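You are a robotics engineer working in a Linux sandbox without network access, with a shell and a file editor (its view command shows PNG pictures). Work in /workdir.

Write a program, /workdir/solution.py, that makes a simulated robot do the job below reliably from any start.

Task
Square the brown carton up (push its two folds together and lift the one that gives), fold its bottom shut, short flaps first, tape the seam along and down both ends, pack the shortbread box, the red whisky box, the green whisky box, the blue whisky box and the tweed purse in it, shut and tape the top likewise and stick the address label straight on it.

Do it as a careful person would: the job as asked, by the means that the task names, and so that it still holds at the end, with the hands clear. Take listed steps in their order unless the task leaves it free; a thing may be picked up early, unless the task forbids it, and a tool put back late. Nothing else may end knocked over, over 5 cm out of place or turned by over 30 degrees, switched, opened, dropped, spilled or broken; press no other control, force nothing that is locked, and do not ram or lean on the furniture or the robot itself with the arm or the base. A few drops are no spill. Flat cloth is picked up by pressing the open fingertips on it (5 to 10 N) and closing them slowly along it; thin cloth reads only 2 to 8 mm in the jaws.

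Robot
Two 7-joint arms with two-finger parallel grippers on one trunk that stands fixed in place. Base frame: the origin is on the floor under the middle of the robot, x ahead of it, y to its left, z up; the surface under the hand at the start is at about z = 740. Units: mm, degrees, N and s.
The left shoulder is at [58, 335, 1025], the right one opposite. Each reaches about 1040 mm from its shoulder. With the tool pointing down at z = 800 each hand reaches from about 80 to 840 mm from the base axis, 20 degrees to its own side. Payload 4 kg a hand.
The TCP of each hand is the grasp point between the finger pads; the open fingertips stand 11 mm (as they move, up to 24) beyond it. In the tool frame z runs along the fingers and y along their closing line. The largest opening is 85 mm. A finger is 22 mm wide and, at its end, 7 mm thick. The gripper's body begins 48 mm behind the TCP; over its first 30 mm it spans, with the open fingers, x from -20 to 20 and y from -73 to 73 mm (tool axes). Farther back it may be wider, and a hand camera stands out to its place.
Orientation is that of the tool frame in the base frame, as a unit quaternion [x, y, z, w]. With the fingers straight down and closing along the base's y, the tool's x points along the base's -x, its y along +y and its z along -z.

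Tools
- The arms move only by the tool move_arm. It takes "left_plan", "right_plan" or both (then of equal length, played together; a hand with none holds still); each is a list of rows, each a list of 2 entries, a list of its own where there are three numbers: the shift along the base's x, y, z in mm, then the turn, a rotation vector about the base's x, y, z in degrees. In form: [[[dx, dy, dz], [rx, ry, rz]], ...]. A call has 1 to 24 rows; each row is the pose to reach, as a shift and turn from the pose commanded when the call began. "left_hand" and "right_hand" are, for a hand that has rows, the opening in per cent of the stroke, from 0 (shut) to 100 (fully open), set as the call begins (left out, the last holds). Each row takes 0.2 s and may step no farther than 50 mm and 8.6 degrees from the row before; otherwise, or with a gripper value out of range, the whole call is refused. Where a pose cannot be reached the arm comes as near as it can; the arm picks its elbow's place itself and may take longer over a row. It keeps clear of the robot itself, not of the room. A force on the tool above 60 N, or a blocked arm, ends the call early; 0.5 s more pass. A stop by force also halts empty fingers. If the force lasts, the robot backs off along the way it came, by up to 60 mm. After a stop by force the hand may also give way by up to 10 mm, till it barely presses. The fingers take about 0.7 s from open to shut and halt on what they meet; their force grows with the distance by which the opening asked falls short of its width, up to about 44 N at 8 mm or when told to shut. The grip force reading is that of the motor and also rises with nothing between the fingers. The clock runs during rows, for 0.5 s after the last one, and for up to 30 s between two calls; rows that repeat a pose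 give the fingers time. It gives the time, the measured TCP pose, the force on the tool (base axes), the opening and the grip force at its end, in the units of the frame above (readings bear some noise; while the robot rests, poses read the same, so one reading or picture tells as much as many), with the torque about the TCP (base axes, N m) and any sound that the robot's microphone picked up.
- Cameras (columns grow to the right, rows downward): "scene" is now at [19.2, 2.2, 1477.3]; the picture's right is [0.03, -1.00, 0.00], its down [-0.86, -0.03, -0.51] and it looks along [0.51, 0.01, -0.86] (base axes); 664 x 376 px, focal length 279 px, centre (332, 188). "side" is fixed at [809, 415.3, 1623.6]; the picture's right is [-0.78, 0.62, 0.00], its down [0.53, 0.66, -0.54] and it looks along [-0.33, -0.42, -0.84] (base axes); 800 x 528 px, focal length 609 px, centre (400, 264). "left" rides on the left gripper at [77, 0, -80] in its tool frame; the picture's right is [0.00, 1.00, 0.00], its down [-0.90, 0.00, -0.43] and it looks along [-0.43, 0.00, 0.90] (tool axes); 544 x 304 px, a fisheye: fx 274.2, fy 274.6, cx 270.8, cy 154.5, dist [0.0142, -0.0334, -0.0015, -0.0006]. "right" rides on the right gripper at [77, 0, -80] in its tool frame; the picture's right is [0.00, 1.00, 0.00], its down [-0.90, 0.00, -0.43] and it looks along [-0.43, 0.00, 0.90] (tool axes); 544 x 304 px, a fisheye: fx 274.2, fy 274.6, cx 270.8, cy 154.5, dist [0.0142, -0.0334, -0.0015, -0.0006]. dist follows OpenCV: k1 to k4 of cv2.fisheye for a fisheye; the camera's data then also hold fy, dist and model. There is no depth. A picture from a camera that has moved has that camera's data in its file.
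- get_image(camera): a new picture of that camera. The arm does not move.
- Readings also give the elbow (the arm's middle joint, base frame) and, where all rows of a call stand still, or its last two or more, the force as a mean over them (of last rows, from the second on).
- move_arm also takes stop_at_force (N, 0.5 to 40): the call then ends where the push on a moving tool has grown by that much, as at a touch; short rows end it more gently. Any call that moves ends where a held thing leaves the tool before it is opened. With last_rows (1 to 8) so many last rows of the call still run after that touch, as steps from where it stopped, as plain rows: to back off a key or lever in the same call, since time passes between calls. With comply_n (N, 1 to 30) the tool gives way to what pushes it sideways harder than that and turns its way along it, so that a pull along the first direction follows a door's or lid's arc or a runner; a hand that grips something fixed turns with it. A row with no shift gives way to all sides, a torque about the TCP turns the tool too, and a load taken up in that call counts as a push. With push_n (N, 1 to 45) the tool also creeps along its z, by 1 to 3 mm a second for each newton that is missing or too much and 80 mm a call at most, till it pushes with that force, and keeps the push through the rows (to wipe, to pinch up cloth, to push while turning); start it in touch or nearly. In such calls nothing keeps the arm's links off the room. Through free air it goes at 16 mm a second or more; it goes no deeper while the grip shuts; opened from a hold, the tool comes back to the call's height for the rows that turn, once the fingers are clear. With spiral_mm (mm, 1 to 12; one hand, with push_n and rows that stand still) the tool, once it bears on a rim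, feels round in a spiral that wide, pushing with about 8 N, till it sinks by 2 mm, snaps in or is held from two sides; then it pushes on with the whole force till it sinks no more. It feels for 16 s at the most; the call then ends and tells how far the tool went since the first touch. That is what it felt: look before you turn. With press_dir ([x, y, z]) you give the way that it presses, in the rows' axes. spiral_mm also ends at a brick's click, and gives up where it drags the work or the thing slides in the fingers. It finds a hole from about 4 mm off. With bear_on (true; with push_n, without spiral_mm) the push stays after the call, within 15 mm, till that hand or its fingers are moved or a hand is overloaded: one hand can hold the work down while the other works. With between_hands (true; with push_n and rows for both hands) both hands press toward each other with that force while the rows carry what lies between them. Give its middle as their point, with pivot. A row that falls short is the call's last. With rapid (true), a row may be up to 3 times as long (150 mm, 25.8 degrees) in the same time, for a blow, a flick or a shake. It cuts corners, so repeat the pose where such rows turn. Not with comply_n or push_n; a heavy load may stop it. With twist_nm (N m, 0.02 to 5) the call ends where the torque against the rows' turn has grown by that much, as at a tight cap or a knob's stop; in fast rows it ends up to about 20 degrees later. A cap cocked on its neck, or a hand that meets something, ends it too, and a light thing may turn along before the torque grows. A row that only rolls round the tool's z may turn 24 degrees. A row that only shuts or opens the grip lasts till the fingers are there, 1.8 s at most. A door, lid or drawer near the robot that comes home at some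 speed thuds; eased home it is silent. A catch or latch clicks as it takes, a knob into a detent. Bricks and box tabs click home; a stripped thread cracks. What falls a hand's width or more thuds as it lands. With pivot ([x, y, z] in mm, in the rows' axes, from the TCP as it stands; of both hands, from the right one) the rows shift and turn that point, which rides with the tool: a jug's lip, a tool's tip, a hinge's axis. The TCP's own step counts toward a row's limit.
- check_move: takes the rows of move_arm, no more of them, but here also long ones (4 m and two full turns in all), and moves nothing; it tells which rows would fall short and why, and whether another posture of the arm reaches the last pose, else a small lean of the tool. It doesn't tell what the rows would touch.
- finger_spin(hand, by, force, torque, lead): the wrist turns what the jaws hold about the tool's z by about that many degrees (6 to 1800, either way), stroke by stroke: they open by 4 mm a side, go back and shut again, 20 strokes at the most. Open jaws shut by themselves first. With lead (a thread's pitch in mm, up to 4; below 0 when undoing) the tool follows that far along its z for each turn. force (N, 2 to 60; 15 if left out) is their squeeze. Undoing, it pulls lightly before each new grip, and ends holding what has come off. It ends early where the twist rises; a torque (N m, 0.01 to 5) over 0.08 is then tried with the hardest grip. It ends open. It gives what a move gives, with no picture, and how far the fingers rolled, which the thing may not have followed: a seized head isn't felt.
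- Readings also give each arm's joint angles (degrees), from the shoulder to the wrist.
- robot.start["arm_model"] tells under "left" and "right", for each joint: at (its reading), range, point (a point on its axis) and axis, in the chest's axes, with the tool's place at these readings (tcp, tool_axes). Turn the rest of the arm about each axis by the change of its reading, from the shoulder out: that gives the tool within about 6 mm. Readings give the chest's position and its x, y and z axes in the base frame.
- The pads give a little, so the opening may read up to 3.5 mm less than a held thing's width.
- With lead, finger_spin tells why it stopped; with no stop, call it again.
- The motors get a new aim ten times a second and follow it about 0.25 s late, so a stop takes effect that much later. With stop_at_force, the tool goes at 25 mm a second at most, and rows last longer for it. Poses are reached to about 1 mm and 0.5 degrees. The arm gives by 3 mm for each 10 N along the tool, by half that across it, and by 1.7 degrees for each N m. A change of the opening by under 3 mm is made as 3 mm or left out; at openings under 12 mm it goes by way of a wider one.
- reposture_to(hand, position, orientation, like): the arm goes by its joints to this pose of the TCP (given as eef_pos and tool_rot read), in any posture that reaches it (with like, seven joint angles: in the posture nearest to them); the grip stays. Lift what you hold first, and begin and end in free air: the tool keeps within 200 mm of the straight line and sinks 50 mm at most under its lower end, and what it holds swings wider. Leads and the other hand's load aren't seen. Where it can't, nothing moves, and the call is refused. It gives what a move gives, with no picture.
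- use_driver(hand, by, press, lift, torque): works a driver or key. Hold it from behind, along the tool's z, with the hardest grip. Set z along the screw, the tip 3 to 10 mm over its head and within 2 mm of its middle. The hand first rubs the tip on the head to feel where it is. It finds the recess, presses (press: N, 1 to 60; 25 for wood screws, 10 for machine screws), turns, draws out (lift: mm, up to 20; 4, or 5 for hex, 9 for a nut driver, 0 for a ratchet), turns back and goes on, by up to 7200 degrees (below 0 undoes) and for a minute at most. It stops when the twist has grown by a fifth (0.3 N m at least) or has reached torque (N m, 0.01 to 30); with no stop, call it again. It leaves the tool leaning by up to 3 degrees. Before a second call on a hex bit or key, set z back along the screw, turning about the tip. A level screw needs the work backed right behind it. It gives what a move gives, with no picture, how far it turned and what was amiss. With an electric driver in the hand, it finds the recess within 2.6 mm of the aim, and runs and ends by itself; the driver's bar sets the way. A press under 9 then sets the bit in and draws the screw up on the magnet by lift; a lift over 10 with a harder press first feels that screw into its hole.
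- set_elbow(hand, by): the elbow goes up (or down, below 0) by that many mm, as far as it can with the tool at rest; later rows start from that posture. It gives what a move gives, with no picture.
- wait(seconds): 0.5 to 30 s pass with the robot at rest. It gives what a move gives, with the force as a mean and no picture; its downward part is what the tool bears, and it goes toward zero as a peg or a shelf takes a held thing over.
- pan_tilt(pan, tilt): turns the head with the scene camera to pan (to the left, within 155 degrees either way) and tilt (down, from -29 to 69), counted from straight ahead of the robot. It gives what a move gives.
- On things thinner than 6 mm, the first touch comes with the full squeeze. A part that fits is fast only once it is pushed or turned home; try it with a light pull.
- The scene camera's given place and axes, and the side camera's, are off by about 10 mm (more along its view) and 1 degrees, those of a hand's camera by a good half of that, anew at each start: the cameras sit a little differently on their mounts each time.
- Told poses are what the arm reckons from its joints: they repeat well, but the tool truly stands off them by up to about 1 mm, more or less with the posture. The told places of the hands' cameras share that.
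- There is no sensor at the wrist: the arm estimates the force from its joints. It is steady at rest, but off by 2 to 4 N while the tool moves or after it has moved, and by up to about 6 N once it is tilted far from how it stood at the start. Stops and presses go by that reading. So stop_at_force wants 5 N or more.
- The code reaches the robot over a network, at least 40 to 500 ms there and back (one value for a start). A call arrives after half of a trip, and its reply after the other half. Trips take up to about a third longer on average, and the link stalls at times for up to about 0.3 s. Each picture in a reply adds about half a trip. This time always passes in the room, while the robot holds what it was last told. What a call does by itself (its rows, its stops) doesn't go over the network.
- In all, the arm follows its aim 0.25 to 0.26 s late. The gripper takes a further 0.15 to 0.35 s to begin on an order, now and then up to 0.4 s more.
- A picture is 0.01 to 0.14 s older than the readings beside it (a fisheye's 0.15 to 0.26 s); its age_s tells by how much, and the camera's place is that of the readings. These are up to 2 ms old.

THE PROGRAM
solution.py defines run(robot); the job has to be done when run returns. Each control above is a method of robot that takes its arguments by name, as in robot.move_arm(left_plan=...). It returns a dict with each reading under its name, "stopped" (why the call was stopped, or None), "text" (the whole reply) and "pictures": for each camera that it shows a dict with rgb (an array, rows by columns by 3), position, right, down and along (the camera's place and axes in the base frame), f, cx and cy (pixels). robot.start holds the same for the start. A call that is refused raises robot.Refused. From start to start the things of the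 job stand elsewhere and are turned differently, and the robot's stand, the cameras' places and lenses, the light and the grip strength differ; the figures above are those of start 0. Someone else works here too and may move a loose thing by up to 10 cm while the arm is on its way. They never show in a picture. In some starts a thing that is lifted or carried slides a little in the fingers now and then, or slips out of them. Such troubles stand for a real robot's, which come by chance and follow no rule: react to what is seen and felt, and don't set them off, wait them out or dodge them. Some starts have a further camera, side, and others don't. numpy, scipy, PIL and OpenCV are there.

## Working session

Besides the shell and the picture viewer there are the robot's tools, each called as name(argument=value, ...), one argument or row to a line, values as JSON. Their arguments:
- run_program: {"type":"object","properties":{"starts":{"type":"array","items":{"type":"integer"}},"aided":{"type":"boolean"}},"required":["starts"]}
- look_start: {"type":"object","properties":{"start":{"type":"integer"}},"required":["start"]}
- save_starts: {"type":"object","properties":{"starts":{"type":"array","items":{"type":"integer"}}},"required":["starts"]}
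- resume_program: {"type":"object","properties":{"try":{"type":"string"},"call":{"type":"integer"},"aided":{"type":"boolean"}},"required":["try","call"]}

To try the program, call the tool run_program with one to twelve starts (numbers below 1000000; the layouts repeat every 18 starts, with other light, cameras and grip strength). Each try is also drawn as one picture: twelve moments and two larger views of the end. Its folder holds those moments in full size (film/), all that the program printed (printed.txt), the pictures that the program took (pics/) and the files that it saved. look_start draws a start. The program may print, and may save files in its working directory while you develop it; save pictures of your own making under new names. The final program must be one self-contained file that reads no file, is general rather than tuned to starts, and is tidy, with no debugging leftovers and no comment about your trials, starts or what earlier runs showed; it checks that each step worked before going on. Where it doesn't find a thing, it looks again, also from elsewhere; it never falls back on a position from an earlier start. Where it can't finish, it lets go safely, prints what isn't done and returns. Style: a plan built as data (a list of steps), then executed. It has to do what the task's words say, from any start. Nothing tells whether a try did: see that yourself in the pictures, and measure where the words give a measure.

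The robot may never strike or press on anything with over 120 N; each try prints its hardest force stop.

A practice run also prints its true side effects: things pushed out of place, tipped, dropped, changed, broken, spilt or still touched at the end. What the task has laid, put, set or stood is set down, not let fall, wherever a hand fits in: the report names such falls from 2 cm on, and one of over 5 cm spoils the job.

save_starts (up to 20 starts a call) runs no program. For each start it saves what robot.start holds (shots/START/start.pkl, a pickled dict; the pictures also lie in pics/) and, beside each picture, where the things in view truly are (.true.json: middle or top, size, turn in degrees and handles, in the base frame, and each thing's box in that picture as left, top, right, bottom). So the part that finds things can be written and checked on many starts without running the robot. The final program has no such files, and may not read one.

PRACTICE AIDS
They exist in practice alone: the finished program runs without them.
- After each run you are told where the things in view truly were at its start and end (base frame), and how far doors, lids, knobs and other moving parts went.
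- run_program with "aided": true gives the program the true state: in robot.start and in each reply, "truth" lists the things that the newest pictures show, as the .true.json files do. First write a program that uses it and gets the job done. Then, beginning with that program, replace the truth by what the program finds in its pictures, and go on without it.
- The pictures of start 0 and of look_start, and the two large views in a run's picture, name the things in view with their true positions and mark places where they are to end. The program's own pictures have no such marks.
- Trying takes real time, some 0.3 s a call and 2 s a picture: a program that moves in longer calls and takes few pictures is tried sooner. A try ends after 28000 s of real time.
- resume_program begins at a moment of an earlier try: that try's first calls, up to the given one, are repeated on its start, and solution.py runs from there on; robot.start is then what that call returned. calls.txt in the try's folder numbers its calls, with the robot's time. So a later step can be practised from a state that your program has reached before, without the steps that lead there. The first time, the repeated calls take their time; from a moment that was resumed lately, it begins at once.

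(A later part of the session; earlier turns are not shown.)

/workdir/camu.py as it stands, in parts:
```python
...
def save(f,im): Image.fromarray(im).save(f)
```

```bash
cd /workdir; ls; cmp solution.py final_079.py && echo same; ls runs | tail -15
```

```text
camu.py
carryplot.py
chk.py
crop.py
dev.json
droop.py
e.py
ed.py
env.py
farviews.py
final_071.py
final_074.py
final_076.py
final_079.py
gs.py
jumps.py
k10.py
k11.py
k12.py
k13.py
k14.py
k15.py
k16.py
k9.py
kin.py
kstudy.py
kstudy10.py
kstudy11.py
kstudy2.py
kstudy3.py
kstudy4.py
kstudy5.py
kstudy6.py
kstudy7.py
kstudy8.py
kstudy9.py
lay.py
laydraw.py
layouts.json
legs.py
lg.sh
lib0.py
looks.py
lp.py
m3.py
mk.py
mkfinal.py
mock.py
mock2.sh
mock3.sh
mont.py
o.sh
o2.sh
pc.py
pics
post.py
pre.py
pre1.py
pre2.py
pre3.py
pre4.py
pre5.py
replay.py
roomtest.py
rp.py
runs
shots
shove.py
show.py
solution.py
src
src_v5
start0
survey_test.py
t.py
t1.py
t10.py
t2.py
t3.py
t4.py
t5.py
t6.py
t6b.py
t7.py
t8.py
t9.py
tab.py
tapetest.py
tri.py
undef.py
upgun.py
v
vis.py
walls.py
same
078_start63
078_start74
078_start91
079_start100
079_start101
079_start102
079_start103
079_start104
079_start108
079_start109
079_start113
079_start96
079_start97
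079_start98
079_start99
```

```bash
cd /workdir
cat > endmont.py <<'E'
import sys,glob
from PIL import Image, ImageDraw
run=sys.argv[1]; out=sys.argv[2]; ss=sys.argv[3:]
ims=[]
for s in ss:
    f=sorted(glob.glob(f'runs/{run}_start{s}/film/11_*.png'))[0]
    im=Image.open(f).convert('RGB'); w,h=im.size
    im=im.crop((int(.25*w),int(.12*h),int(.8*w),int(.72*h)))
    im=im.resize((480,int(480*im.size[1]/im.size[0])))
    ImageDraw.Draw(im).text((4,4),s,fill=(255,0,0))
    ims.append(im)
c=4; r=(len(ims)+c-1)//c; W,H=ims[0].size
M=Image.new('RGB',(c*W,r*H))
for i,im in enumerate(ims): M.paste(im,((i%c)*W,(i//c)*H))
M.save(out)
E
python endmont.py 079 v/end079.png 96 97 98 99 100 101 102 103 104 108 109 113; ls runs/079_start96 runs/079_start96/film
```

```text
runs/079_start96:
calls.txt
film
film.png
pics
printed.txt
solution.py

runs/079_start96/film:
00_0s.png
01_135s.png
02_317s.png
03_372s.png
04_448s.png
05_497s.png
06_530s.png
07_568s.png
08_613s.png
09_626s.png
10_645s.png
11_676s.png
```

View /workdir/v/end079.png

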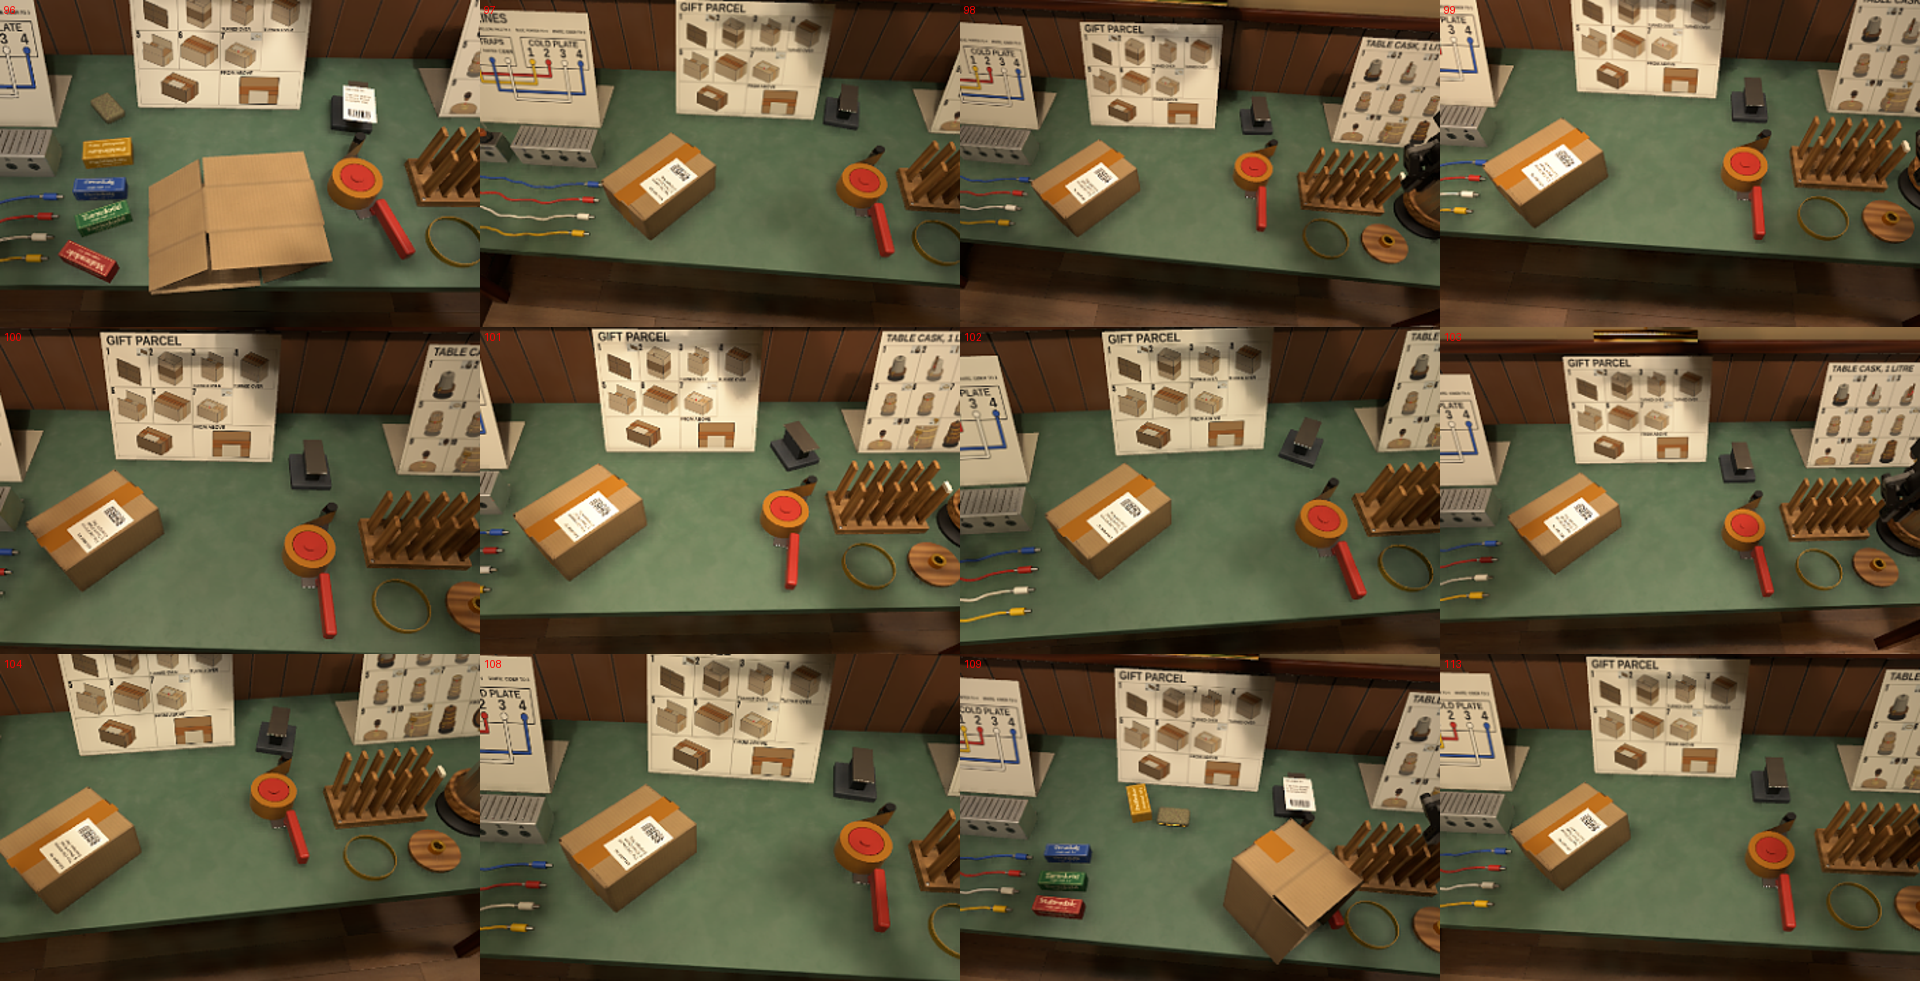

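View /workdir/runs/079_start96/film.png

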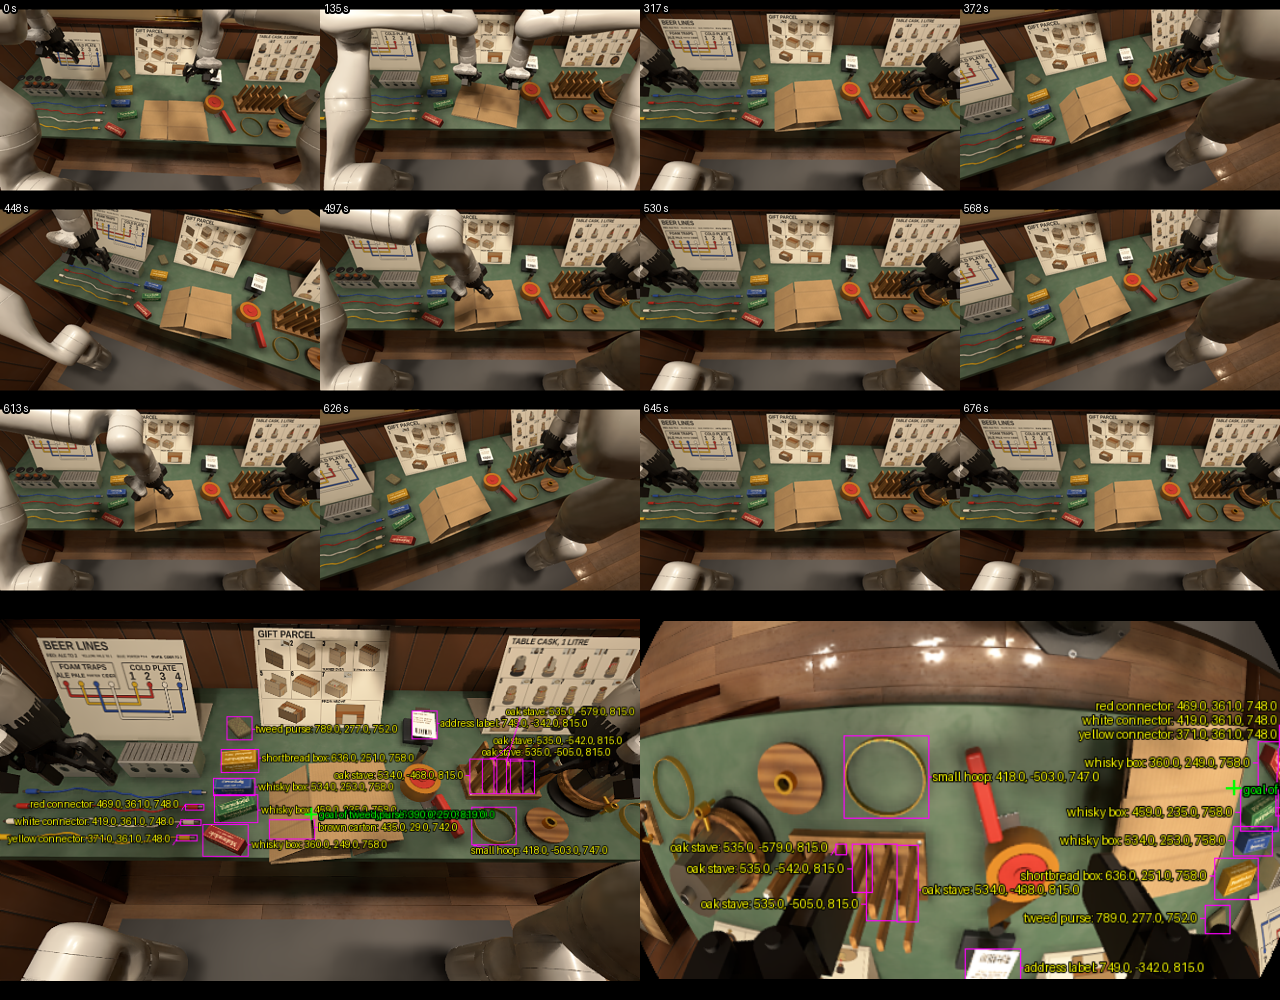

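```bash
cd /workdir; cat runs/079_start96/printed.txt | head -30; wc -l runs/079_start96/calls.txt; cut -c1-170 runs/079_start96/calls.txt | head -110
```

```text
fold the short bottom flaps: the carton is not to be seen
fold the short bottom flaps: the carton is not to be seen
fold the short bottom flaps: the carton is not to be seen
fold the short bottom flaps: the carton is not to be seen
fold the short bottom flaps: the carton is not to be seen
fold the short bottom flaps: the carton is not to be seen
fold the short bottom flaps: the carton is not to be seen
Not done: fold the short bottom flaps; crease them; turn the bottom seam lengthwise; fold the long bottom flaps; tape the bottom; lay the carton on its side; stand it upright; spread the long top flaps; pack the shortbread box; pack the red whisky box; pack the green whisky box; pack the blue whisky box; pack the tweed purse; fold the top shut; turn the top seam lengthwise; tape the top; turn the parcel for the label; stick the label on; put the gun back; check the label
381 runs/079_start96/calls.txt
1 4.2 s reposture_to
2 8.7 s reposture_to
3 10.3 s pan_tilt
4 10.6 s get_image
5 12.6 s pan_tilt
6 12.9 s get_image
7 14.6 s pan_tilt
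8 14.9 s get_image
9 15.3 s get_image
10 15.7 s get_image
11 21.7 s reposture_to
12 27.1 s reposture_to
13 27.4 s get_image
14 32.6 s reposture_to
15 32.9 s get_image
16 38.5 s reposture_to
17 42.5 s reposture_to
18 47.1 s reposture_to
19 47.4 s get_image
20 50.8 s reposture_to
21 54.2 s reposture_to
22 57.7 s reposture_to
23 61.8 s reposture_to
24 66.4 s reposture_to
25 66.7 s get_image
26 71.7 s reposture_to
27 72.0 s get_image
28 78.3 s reposture_to
29 78.6 s get_image
30 83.5 s reposture_to
31 88.7 s reposture_to
32 92.4 s reposture_to
33 94.5 s pan_tilt
34 94.8 s get_image
35 96.6 s pan_tilt
36 96.9 s get_image
37 98.5 s pan_tilt
38 98.8 s get_image
39 99.2 s get_image
40 99.6 s get_image
41 106.2 s get_image
42 106.6 s get_image
43 107.0 s get_image
44 110.7 s move_arm
45 115.5 s reposture_to
46 119.5 s reposture_to
47 119.8 s get_image
48 120.2 s get_image
49 120.7 s get_image
50 122.9 s move_arm
51 128.5 s move_arm
52 133.0 s move_arm
53 135.1 s move_arm
54 135.4 s get_image
55 135.8 s get_image
56 136.2 s get_image
57 138.8 s move_arm
58 146.1 s reposture_to
59 150.1 s reposture_to
60 154.7 s reposture_to
61 155.0 s get_image
62 155.4 s get_image
63 155.8 s get_image
64 157.6 s move_arm
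65 159.3 s move_arm
66 161.7 s move_arm
67 164.1 s move_arm
68 165.7 s move_arm
69 171.3 s move_arm
70 175.1 s move_arm
71 177.2 s move_arm
72 180.0 s reposture_to
73 183.3 s reposture_to
74 185.5 s move_arm
75 188.7 s move_arm
76 190.7 s move_arm
77 192.0 s move_arm
78 195.0 s move_arm
79 196.8 s move_arm
80 197.8 s move_arm
81 206.6 s wait
82 208.8 s move_arm
83 210.6 s move_arm
84 210.9 s get_image
85 211.3 s get_image
86 211.7 s get_image
87 212.3 s get_image
88 212.8 s get_image
89 213.2 s get_image
90 213.8 s get_image
91 214.2 s get_image
92 214.7 s get_image
93 219.5 s move_arm
94 223.1 s reposture_to
95 226.3 s reposture_to
96 230.1 s reposture_to
97 233.3 s reposture_to
98 236.6 s reposture_to
99 236.9 s get_image
100 237.3 s get_image
101 237.7 s get_image
102 239.1 s move_arm
103 240.7 s move_arm
104 242.4 s move_arm
105 246.6 s move_arm
106 248.4 s move_arm
107 250.8 s move_arm
108 252.0 s move_arm
109 252.2 s get_image
110 252.7 s get_image
```

```bash
cd /workdir; wc -l src/*.py; grep -n "    def \|^def \|^class " src/c_job.py | cut -c1-130; cut -c1-170 runs/079_start96/calls.txt | sed -n 110,150p | tr '\n' ';'; cat pc.py
```

```text
   462 src/a_core.py
   274 src/b_fit.py
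   124 src/b_truth.py
   316 src/b_vision.py
   904 src/c_job.py
   166 src/dev.py
  2246 total
5:def touching(point, rot, towards, width=0):
11:def raised(frame, by):
15:class Job(Senses):
17:    def fixed_blocks(self):
21:    def label_blocks(self):
25:    def loose_blocks(self):
33:    def carton_blocks(self):
40:    def obstacles(self):
43:    def gaps(self, hand, q, links_only=False, other_arm=True):
51:    def extent(self):
55:    def awkwardness(self, paths, avoid=()):
68:    def easiest(self, paths_of, *choices, avoid=()):
72:    def plainest(self, paths_of, *choices, avoid=(), limit=150):
80:    def both(self, path_of, **options):
83:    def squeeze(self, left, right, force):
88:    def flat_merit(self, flat):
98:    def slide_way(self, start, goal):
102:        def way(swerve):
105:        def cost(swerve):
113:    def lay_flat(self):
137:    def square_up(self):
141:        def stop(s, lean, height=0.8):
144:        def lifter(s, height, lean=0):
147:        def arc(angle):
150:        def catch(angle, sink=0, back=0):
188:    def resting(self, frame, lift=0):
196:    def carry(self, spot, roll, swivel, leans, phases, rise):
206:        def held(h, slant, frame, gap=0):
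212:        def way(h, *slant):
232:    def work_spot(self):
238:    def roll_over(self, angle, leans, phases, rise=0):
243:    def place_for_tape(self, leans, rise):
249:        def room(place):
262:    def place_for_label(self):
267:    def swivel_to(self, goal, leans, rise):
277:    def flap_path(self, h, long, out, lean, sway, angles, lever=52):
287:        def on_flap(angle):
297:    def bend(self, long, angles, hold):
302:        def paths(sign, lean_left, lean_right, sway):
318:    def best_flap_path(self, h, long, out, angles, aside=(0, 0, 0)):
319:        def paths(slant):
324:    def shut_top(self):
331:        def span(a, angle, back=0):
335:        def shorts(a):
362:    def taping_room(self, top):
375:    def keep_taping_room(self):
382:    def gun_stage(self):
386:    def fetching_path(self, side, lean, tilt):
388:        def hand(point, yaw, lean, tilt):
407:    def pinch_gun(self, paths, way, width):
420:    def draw_gun(self, limit):
426:        def merit(by):
432:        def paths(side, bearing, tilt):
448:    def fetch_gun(self):
450:        def paths(*way):
470:    def take_gun(self):
495:    def gun_lift(self, grip):
505:    def return_gun(self):
515:    def put_gun_away(self):
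519:    def leave_label_free(self):
523:        def room(gun):
528:    def put_gun_back(self):
535:    def gun_pose(self, *place):
538:    def roller(self):
541:    def holding_path(self, lean, side):
549:    def hold_seam(self):
561:    def tape_path(self):
564:    def tape_ready(self):
573:    def roll(self, *places, **options):
579:    def press_wall(self, along, height, pitch):
595:    def tape(self):
621:    def hold_flap(self):
629:    def in_carton(self, name):
632:    def packing_path(self, name, pick_side, put_side, slant):
642:    def draw_clear(self, name):
650:        def merit(by):
654:        def paths(hand, side, lean):
673:    def take_thing(self, name):
680:        def paths(hand, *way):
700:    def put_thing(self, name):
727:    def label_path(self, side, yaw):
731:    def take_label(self):
754:    def stick_label(self):
757:        def target(yaw):
760:        def paths(yaw):
764:        def pads(along, height, side):
794:    def back_off(self):
807:    def let_go(self):
821:def label_grip(side, yaw, margin=7):
827:def gun_blocks(gun):
832:def gun_balls(grip):
837:def over_seam(top, along, height, pitch, aside=0):
842:def tape_way(top):
881:def carry_out(job, step, actions, tries=7):
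897:def run(robot):
110 252.7 s get_image;111 253.1 s get_image;112 259.1 s reposture_to;113 262.4 s reposture_to;114 265.9 s reposture_to;115 269.6 s reposture_to;116 273.6 s reposture_to;117 275.1 s pan_tilt;118 275.4 s get_image;119 277.0 s pan_tilt;120 277.3 s get_image;121 277.7 s get_image;122 278.1 s get_image;123 280.6 s pan_tilt;124 280.9 s get_image;125 282.5 s pan_tilt;126 282.8 s get_image;127 283.2 s get_image;128 283.7 s get_image;129 288.2 s reposture_to;130 288.5 s get_image;131 296.1 s reposture_to;132 297.6 s pan_tilt;133 297.9 s get_image;134 299.6 s pan_tilt;135 299.9 s get_image;136 300.3 s get_image;137 300.8 s get_image;138 305.3 s reposture_to;139 305.6 s get_image;140 313.1 s reposture_to;141 314.6 s pan_tilt;142 314.9 s get_image;143 316.5 s pan_tilt;144 316.8 s get_image;145 317.2 s get_image;146 317.7 s get_image;147 322.2 s reposture_to;148 322.5 s get_image;149 323.6 s move_arm;150 324.6 s move_arm;# pc.py out cols scale [crop=..] RUN.START.CALL[,CALL..] : montage of the program's pictures by get_image call number
import sys,glob,cv2,numpy as np,os
def files(r,s):
    d=f'/workdir/runs/{int(r):03d}_start{s}'
    calls=[int(l.split()[0]) for l in open(d+'/calls.txt') if 'get_image' in l]
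    P=sorted([p for p in glob.glob(d+'/pics/*.png') if not os.path.basename(p).startswith('000_')],key=lambda p:int(os.path.basename(p).split('_')[0]))
    if len(P)!=len(calls): print('mismatch',len(P),len(calls))
    return dict(zip(calls,P))
if __name__=='__main__':
    out,cols,scale=sys.argv[1],int(sys.argv[2]),float(sys.argv[3]); ims=[]; crop=None
    for a in sys.argv[4:]:
        if a.startswith('crop='): crop=list(map(int,a[5:].split(','))) if a[5:] else None; continue
        r,s,cs=a.split('.'); F=files(r,s)
        for c in cs.split(','):
            im=cv2.imread(F[int(c)])
            if crop: im=im[crop[1]:crop[3],crop[0]:crop[2]]
            im=cv2.resize(im,None,fx=scale,fy=scale,interpolation=cv2.INTER_CUBIC); cv2.putText(im,f'{s}.{c}',(3,14),0,.5,(0,255,255),1); ims.append(im)
    h,w=max(i.shape[0] for i in ims),max(i.shape[1] for i in ims); M=np.zeros((h*-(-len(ims)//cols),w*cols,3),np.uint8)
    for k,i in enumerate(ims): M[k//cols*h:k//cols*h+i.shape[0],k%cols*w:k%cols*w+i.shape[1]]=i
    cv2.imwrite(out,M)
```

```bash
cd /workdir; sed -n 1,362p src/c_job.py
```

```text
# ---------------------------------------------------------------- the job

def touching(point, rot, towards, width=0):
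    """The tool's pose with the fingertip edge that leads in a direction at this point."""
    lead = 11 * np.clip(30 * rot[:, 0] @ towards, -1, 1)
    return tip_pose(point - rot[:, 0] * lead, rot, width)


def raised(frame, by):
    return shifted(frame, Z * by)


class Job(Senses):

    def fixed_blocks(self):
        leaflets = block(self.room @ pose((492, 0, 0), turn(Y, 20)), (0, -1200, 0), (300, 215, 288))
        return [block(self.room, low, high) for low, high in FURNITURE] + [leaflets]

    def label_blocks(self):
        return [block(self.label, (-57, -38, -5), (57, 38, 0)), block(self.label, (-35, -50, -75), (85, 50, -62)),
                block(self.label, (-28, -23, -75), (57, 23, 0))]

    def loose_blocks(self):
        blocks = [block(place, -vec(*GOODS[name]) / 2, vec(*GOODS[name]) / 2) for name, place in self.things.items()]
        if self.label is not None:
            blocks += self.label_blocks()
        if self.gun is not None and self.in_hand is None:
            blocks += gun_blocks(self.gun)
        return blocks

    def carton_blocks(self):
        if self.carton is None:
            return []
        low, high = self.extent()
        spread = Y * FLAP * sin(max(0, -self.flaps[1][1]))
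        return [block(self.carton, low, high), block(self.carton, HALF * (-1, -1, 1) - spread, high + spread)]

    def obstacles(self):
        return self.fixed_blocks() + self.loose_blocks() + self.carton_blocks()

    def gaps(self, hand, q, links_only=False, other_arm=True):
        """Also keeps a held gun from lying level, as it may then droop in the fingers."""
        gaps = super().gaps(hand, q, links_only, other_arm)
        if hand == "right" and self.in_hand is not None and not links_only:
            level = np.abs(forward(hand, q)[1][..., 2:, :] @ self.in_hand[2, :3])
            gaps = np.concatenate([gaps, 115 - 150 * level], -1)
        return gaps

    def extent(self):
        heights = [CARD + FLAP * cos(np.clip(min(angles), 0, 90)) - CARD * (min(angles) <= 0) for angles in self.flaps]
        return -HALF - Z * heights[0], HALF + Z * heights[1]

    def awkwardness(self, paths, avoid=()):
        """The cost of paths for the arms, with that of coming near things or each other, or at first near avoid."""
        balls = np.vstack([HAND_BALLS[2:], (0, 0, -HAND, 60)])
        centres = [np.array([at(p, balls[:, :3]) for p in path]) for path in paths.values()]
        gap = min((distance_to(self.fixed_blocks() + self.loose_blocks(), c) - balls[:, 3]).min() for c in centres)
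        gap = min(gap, (distance_to(avoid, centres[0][:2]) - balls[:, 3]).min())
        if len(centres) == 2:
            apart = norm(centres[0][:, :, None] - centres[1][:, None]) - balls[:, 3] - balls[:, 3:]
            gap = min(gap, apart.min() - 10)
        turns = [norm(difference(*leg)[1]) for path in paths.values() for leg in zip(path, path[1:])]
        cost = 0.5 * max(0, 10 - gap) ** 2 + 3 * max(0, max(turns, default=0) - 110)
        return cost + sum(self.rate(h, path)[1][0] for h, path in paths.items())

    def easiest(self, paths_of, *choices, avoid=()):
        """The combination of choices whose paths suit the arms best."""
        return min(product(*choices), key=lambda c: self.awkwardness(paths_of(*c), avoid))

    def plainest(self, paths_of, *choices, avoid=(), limit=150):
        """Like easiest, but the last choice comes in groups, of which a later one is only for need."""
        for group in choices[-1]:
            choice = self.easiest(paths_of, *choices[:-1], group, avoid=avoid)
            if self.awkwardness(paths_of(*choice), avoid) < limit:
                return choice
        return self.easiest(paths_of, *choices[:-1], [c for group in choices[-1] for c in group], avoid=avoid)

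    def both(self, path_of, **options):
        return self.move(**{h: path_of(h) for h in HANDS}, **options)

    def squeeze(self, left, right, force):
        self.move(left, right, step=50, degrees=8.5, push_n=force, between_hands=True)

    # ------------------------------------------------------------ squaring up

    def flat_merit(self, flat):
        """How well a place suits the flat carton: it and the fingers at its folds need room, the arms easy reach."""
        blocks = self.loose_blocks()
        rim = at(flat, list(product(np.linspace(-110, 260, 13), np.linspace(-125, 125, 9), [10])))
        corners = (-139, 26, 10), (288, 26, 10), (298, 49, 50)
        fingers = at(flat, [(s, t * k, z) for s, t, z in corners for k in (-1, 0, 1)])
        room = min(12, distance_to(blocks, fingers).min(), distance_to(blocks, rim).min() + 15,
                   at(inv(self.room), fingers)[:, 0].min() - 40)
        return room - max(0, abs(flat[0, 3] - 485) - 35) / 12 - max(0, abs(wrap(yaw_of(flat) + 90)) - 8) / 2

    def slide_way(self, start, goal):
        """Poses for the middle of the flat carton that swerve round the loose things."""
        rim = [(s, t, 0) for s in np.linspace(-185, 185, 13) for t in np.linspace(-125, 125, 9)]

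        def way(swerve):
            return [shifted(between(start, goal, f), swerve * min(1, 4 * f, 4 - 4 * f)) for f in np.linspace(0, 1, 25)]

        def cost(swerve):
            points = np.array([at(p, rim) for p in way(swerve)])
            gaps = np.minimum(distance_to(self.loose_blocks(), points), 490 - at(inv(self.room), points)[..., 0]).min(1)
            elbow_room = norm(points.mean(1)[:, :2] - SHOULDER["left"][:2]) - 305
            return (np.maximum(0, 15 - np.r_[gaps, elbow_room]) ** 2).sum() + norm(swerve)

        return way(min(vec(*product(range(-100, 101, 20), range(-100, 101, 20), [0])), key=cost))

    def lay_flat(self):
        """Slides the flat carton under two fingertips till its folds lie left and right, and free."""
        self.find_flat()
        places = product(range(140, 261, 15), range(0, 101, 10), range(-102, -77, 6))
        goal = max((self.room @ flat_pose(*place, 0) for place in places), key=self.flat_merit)
        centre = pose((SHORT / 2, 0, 10))
        for attempt in range(7):
            if self.flat_merit(self.flat) > self.flat_merit(goal) - 4 - attempt / 2:
                return
            start, angle = self.flat @ centre, wrap(yaw_of(goal) - yaw_of(self.flat))
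            pieces = int(abs(angle) // 50 + 1)
            frames = [p @ inv(start) for p in self.slide_way(start, goal @ centre)[:24 // pieces + 1]]
            rot = turn(Z, -angle / pieces / 2) @ axes(-Z, -X)
            rows = {h: [f @ tip_pose(start[:3, 3] + rot[:, 1] * SIDE[h] * 100, rot) for f in frames] for h in HANDS}
            self.grip(left=0, right=0)
            self.travel_both({h: [raised(rows[h][0], 100), *rows[h][::4]] for h in HANDS})
            self.find_flat(within=20)
            self.both(lambda h: raised(rows[h][0], 4), step=20)
            self.both(lambda h: [rows[h][0]] * 5 + rows[h], step=12, push_n=8, press_dir=[0, 0, -1])
            self.both(lambda h: raised(self.aim[h], 150), step=25)
            self.flat = frames[-1] @ self.flat
            self.find_flat()
        raise Trouble("the flat carton does not slide")

    def square_up(self):
        a, b = self.flat[:3, 0], self.flat[:3, 1]
        middle = self.flat[:3, 3].copy()

        def stop(s, lean, height=0.8):
            return touching(middle + a * s + Z * (height + 22 * sin(lean)), turn(b, -lean) @ axes(-Z, -a), a, 10)

        def lifter(s, height, lean=0):
            return touching(middle + a * s + Z * height, turn(b, lean) @ axes(-Z, a), -a, 10)

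        def arc(angle):
            return lifter(LONG / 2 + SHORT * cos(angle) + CARD * sin(angle), SHORT * sin(angle) - 5)

        def catch(angle, sink=0, back=0):
            z, y = -cos(60) * a - sin(60) * Z, -sin(60) * a + cos(60) * Z
            corner = middle + a * (LONG / 2 + (SHORT - sink) * cos(angle)) + Z * (CARD + (SHORT - sink) * sin(angle))
            corner += CARD * (Z + a * np.tan(np.radians(90 - max(angle, 80) / 2)))
            tips = corner - 20 * (a / np.tan(np.radians(max(angle, 60))) + Z) + 20 * y
            return pose(tips - z * 22 + (a + Z) * 0.7 * back, axes(z, b))

        self.grip(left=34, right=34)
        self.travel("left", stop(-117, 6, 90), stop(-117, 6), push=a)
        self.travel("right", lifter(266, 90, -4), lifter(266, 1, -4), push=a)
        self.find_flat(within=5)
        self.move(stop(-117, 6, 10), lifter(266, 10, -4))
        self.move([stop(-117, 6), stop(-106, 6)], [lifter(266, 1, -4), lifter(256, 1, -4)], step=5)
        for force, rise, inward, n in ((42, 12, 0, 8), (22, 35, 6, 8), (6, 6, 2, 4)):
            rows = [shifted(self.aim["right"], (Z * rise - a * inward) * (i + 1) / n) for i in range(n)]
            self.squeeze([self.aim["left"]] * n, rows, force)
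        middle += a * ((at(self.tool("left"), (-11, 0, 23.5)) - middle) @ a + 111)
        angles = range(30, 86, 5)
        self.move([stop(-111 - 2 * sin(t), np.clip(t - 40, 6, 30)) for t in angles], [arc(t) for t in angles],
                  step=20, hold=12)
        self.move(right=[arc(t) for t in range(80, 19, -10)] + [lifter(265, 80)], step=25)
        self.move([stop(-122, 30), stop(-114, 30)], [lifter(265, 140), lifter(265, 200)], right_width=40, step=20)
        self.travel("right", catch(28, 0, 70), catch(90), catch(131))
        self.move(right=[catch(28, 0, 25), catch(28)], step=12)
        self.move(right=[catch(t, 2 * np.clip((t - 60) / 30, 0, 1)) for t in range(30, 97, 6)], step=20)
        self.move(right=catch(96, 2), hold=5, push_n=20, press_dir=[0, 0, -1], bear_on=True)
        sink = catch(96)[2, 3] - self.tool("right")[2, 3] + 5
        self.move(left=stop(-124, 30), step=4)
        self.move(left=[stop(-140, 30, 45), stop(-250, 30, 200)])
        self.aim["right"] = raised(self.tool("right"), -5)
        self.move(right=[catch(t, sink * np.clip((126 - t) / 20, 0, 1)) for t in range(102, 133, 6)], step=20)
        self.wait(8)
        self.move(right=[catch(t, sink * np.clip((126 - t) / 20, 0, 0.6)) for t in range(126, 89, -6)], step=20)
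        self.move(right=catch(90, 0, 70), step=15)
        self.carton = pose(middle + Z * HALF[1], axes(b, a))

    # ------------------------------------------------------------ carrying the carton between both hands

    def resting(self, frame, lift=0):
        """The carton's pose at the height at which it stands on the table."""
        low, high = self.extent()
        down = frame[2, :3]
        out = frame.copy()
        out[2, 3] = TABLE + lift - np.minimum(down * low, down * high).sum()
        return out

    def carry(self, spot, roll, swivel, leans, phases, rise):
        """Rolls and swivels the carton on to a spot, held by the walls that face left and right."""
        start = self.carton
        k = np.argmax(np.abs((turn(Z, swivel / 2) @ start[:3, :3])[1, :2]))
        across = start[:3, k] * np.sign(start[1, k])
        frames = [self.resting(pose(start[:3, 3] + f * (spot - start[:3, 3]),
                                    turn(Z, swivel * f) @ turn(across, roll * f) @ start[:3, :3]), 10)
                  for f in np.linspace(0, 1, 16)]
        end = self.resting(frames[-1])

        def held(h, slant, frame, gap=0):
            out, down = SIDE[h] * across, turn(across, slant[1] * (np.sign(roll) or SIDE[h])) @ -Z
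            rot = axes(-out * cos(slant[0]) + down * sin(slant[0]), -down)
            point = start[:3, 3] + turn(across, -roll) @ Z * rise + out * (HALF[k] + gap)
            return frame @ inv(start) @ touching(point, rot, -out, 85)

        def way(h, *slant):
            return [raised(held(h, slant, start, 40), 40), held(h, slant, start, 40),
                    *[held(h, slant, f) for f in frames[::3]],
                    held(h, slant, end, 25), raised(held(h, slant, end, 40), 40)]

        slants = {h: self.easiest(lambda *slant: {h: way(h, *slant)}, leans, phases) for h in HANDS}
        path = {h: way(h, *slants[h]) for h in HANDS}
        self.grip(left=85, right=85)
        self.travel_both(path)
        self.find_carton(within=12)
        self.both(lambda h: path[h][1])
        self.both(lambda h: held(h, slants[h], start), step=10)
        self.squeeze([self.aim["left"]] * 5, [self.aim["right"]] * 5, 15)
        gap = {h: (self.tool(h) - held(h, slants[h], start))[:3, 3] @ across * SIDE[h] for h in HANDS}
        self.squeeze(*[[held(h, slants[h], f, gap[h]) for f in frames] for h in HANDS], 15)
        self.squeeze(*[[raised(self.aim[h], -d) for d in (3, 6, 8, 10, 11)] for h in HANDS], 12)
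        self.both(lambda h: held(h, slants[h], end, gap[h] + 25), step=8)
        self.both(lambda h: path[h][-1])
        self.carton = end @ inv(start) @ shifted(start, across * (gap["left"] - gap["right"]) / 2)

    def work_spot(self):
        """A spot in easy reach of both hands, away from the loose things."""
        spots = at(self.room, list(product(range(140, 231, 10), range(-70, 101, 10), [20])))
        merit = np.minimum(distance_to(self.loose_blocks(), spots), 205) - 0.15 * np.abs(spots[:, 1])
        return spots[np.argmax(merit - 0.3 * np.maximum(0, np.abs(spots[:, 0] - 470) - 20))]

    def roll_over(self, angle, leans, phases, rise=0):
        self.find_carton()
        across = self.carton[:3, np.argmax(np.abs(self.carton[1, :2]))]
        self.carry(self.work_spot(), angle, np.degrees(np.arctan(across[0] / across[1])), leans, phases, rise)

    def place_for_tape(self, leans, rise):
        """Swivels the carton to the place where the gun has the most room."""
        self.find_carton()
        height = self.top()[2, 3] - TABLE
        corners = rims(self.loose_blocks() + [b for gun in self.gun_lift(pose()) for b in gun_blocks(gun)])

        def room(place):
            top = self.room @ flat_pose(*place, height)
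            crowding = max(0, 20 - distance_to([block(top, (-113, -78, -300), (113, 78, 0))], corners).min())
            elbow_room = (norm(at(top, (-85, 0, 0))[:2] - SHOULDER["left"][:2]) - 265) / 2
            askew = abs(top[1, 3]) / 30 + abs(place[2]) / 15
            return min(25, elbow_room, self.taping_room(top)) - crowding ** 2 / 15 - askew

        places = sorted(product((135, 175), (-30, 30, 90, 150), (-18, -3, 12)), key=room)[-3:]
        place = max(((max(135, d + i), y + j, yaw + k) for d, y, yaw in places
                     for i, j, k in product((-20, 0, 20), (-25, 0, 25), (-8, 0, 8))), key=room)
        print("place", place, round(room(place)))
        self.swivel_to(self.room @ flat_pose(*place), leans, rise)

    def place_for_label(self):
        self.find_carton()
        spot = at(self.room, (np.clip(500 - self.room[0, 3], 160, 250), 200, 0))
        self.swivel_to(flat_pose(*spot[:2], -45), (50, 65), 10)

    def swivel_to(self, goal, leans, rise):
        while True:
            angle = wrap(yaw_of(goal) - yaw_of(self.carton), 180)
            self.carry(goal[:3, 3], 0, angle / (abs(angle) // 62 + 1), leans, (-15, 0, 15), rise)
            if abs(angle) < 62:
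                return
            self.find_carton()

    # ------------------------------------------------------------ flaps

    def flap_path(self, h, long, out, lean, sway, angles, lever=52):
        """Poses that take shut fingers to a flap (2), push it through angles (13) and leave it (6).

        A flap stands upright at 0 degrees and is shut at 90."""
        top, face = self.top(), np.sign(angles[-1])
        hinge = top[:3, 3] + out * (SHORT if long else LONG) / 2 - Z * (CARD if long else 6.5)
        side = np.cross(Z, out)
        side *= np.sign(side @ (SHOULDER[h] - hinge))
        rot = axes(-out * sin(lean) - side * sin(sway) - Z * cos(lean), out)

        def on_flap(angle):
            along, normal = Z * cos(angle) - out * sin(angle), face * (out * cos(angle) + Z * sin(angle))
            bulk = 11 * abs(rot[:, 0] @ normal) + 7 * abs(rot[:, 1] @ normal)
            return tip_pose(hinge + along * max(lever, angle / 2.4) + normal * (CARD * (face > 0) + bulk), rot)

        ready = shifted(on_flap(0), face * out * (20 + FLAP * abs(sin(angles[0]))))
        back = [on_flap(t) for t in np.linspace(angles[-1], angles[-1] - face * 65, 5)]
        return [raised(ready, 97 - lever), ready, *[on_flap(t) for t in np.linspace(0, angles[-1], 13)],
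                *back, raised(back[-1], top[2, 3] + 125 - back[-1][2, 3])]

    def bend(self, long, angles, hold):
        """Pushes a pair of flaps through these angles, one with each hand."""
        self.find_carton()
        top = self.top()

        def paths(sign, lean_left, lean_right, sway):
            return {h: self.flap_path(h, long, top[:3, int(long)] * sign * SIDE[h], lean, sway, angles)
                    for h, lean in zip(HANDS, (lean_left, lean_right))}

        sideways = top[1, int(long)]
        if abs(sideways) > 0.7:
            rows = paths(*self.easiest(paths, [np.sign(sideways)], (20, 30), (20, 30), (0, 12)))
        else:
            rows = paths(*self.easiest(paths, (1, -1), (0, 12, 24), (0, 12, 24), (0, 12)))
        self.grip(left=0, right=0)
        self.travel_both(rows)
        self.find_carton(within=8)
        self.both(lambda h: rows[h][1:15], step=15)
        self.wait(hold)
        self.both(lambda h: rows[h][15:], step=20)

    def best_flap_path(self, h, long, out, angles, aside=(0, 0, 0)):
        def paths(slant):
            return {h: [shifted(p, aside) for p in self.flap_path(h, long, out, *slant, angles, 55)]}

        return paths(*self.easiest(paths, ((24, 0), (24, 12), (30, 0), (30, 12), (18, 22))))[h]

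    def shut_top(self):
        """The goods keep the short flaps from being creased hard, so a hand holds them till a long one does."""
        self.find_carton()
        top = self.top()
        b = top[:3, 1]
        rot = axes(-Z * cos(8) - b * sin(8), b)

        def span(a, angle, back=0):
            pad = a * (LONG / 2 - 63 * sin(angle) + CARD * cos(angle)) + Z * (63 * cos(angle) - 4)
            return touching(top[:3, 3] + pad + a * (back - 42.5) + b * 25, rot, -Z, 85)

        def shorts(a):
            return ([raised(span(a, 0, 20), 40), span(a, 0, 20), *[span(a, t) for t in np.linspace(0, 95, 13)]],
                    self.best_flap_path("right", False, -a, (0, 99), -20 * b))

        left, short = min(shorts(top[:3, 0]), shorts(-top[:3, 0]),
                          key=lambda pair: self.awkwardness({h: path[:15] for h, path in zip(HANDS, pair)}))
        first = self.best_flap_path("right", True, -b, (-30, 90))
        second = self.best_flap_path("left", True, b, (-30, 92))
        self.grip(left=85, right=0)
        self.travel_both({"left": left, "right": short})
        self.find_carton(within=8)
        self.move(left[1:], short[1:15], step=15)
        self.move(right=short[15:], step=20)
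        self.travel("right", *first)
        self.move(right=first[1:11], step=15)
        self.move(left=raised(left[-1], 130), step=20)
        self.move(right=first[11:15], step=15)
        self.grip(left=0)
        self.move(right=self.aim["right"], hold=5, push_n=15, press_dir=[0, 0, -1], bear_on=True)
        self.travel("left", *second)
        self.move(left=second[1:15], step=15)
        self.move(left=self.aim["left"], hold=5, push_n=13, press_dir=[0, 0, -1])
        self.wait(8)
        self.move(second[15:], first[15:], step=20)

    # ------------------------------------------------------------ taping

    def taping_room(self, top):
```

```bash
cd /workdir; python pc.py v/a.png 3 0.9 79.96.84,85,86,87,88,89,90,91,92,99,100,101,109,110,111
```

```text
(no output)
```

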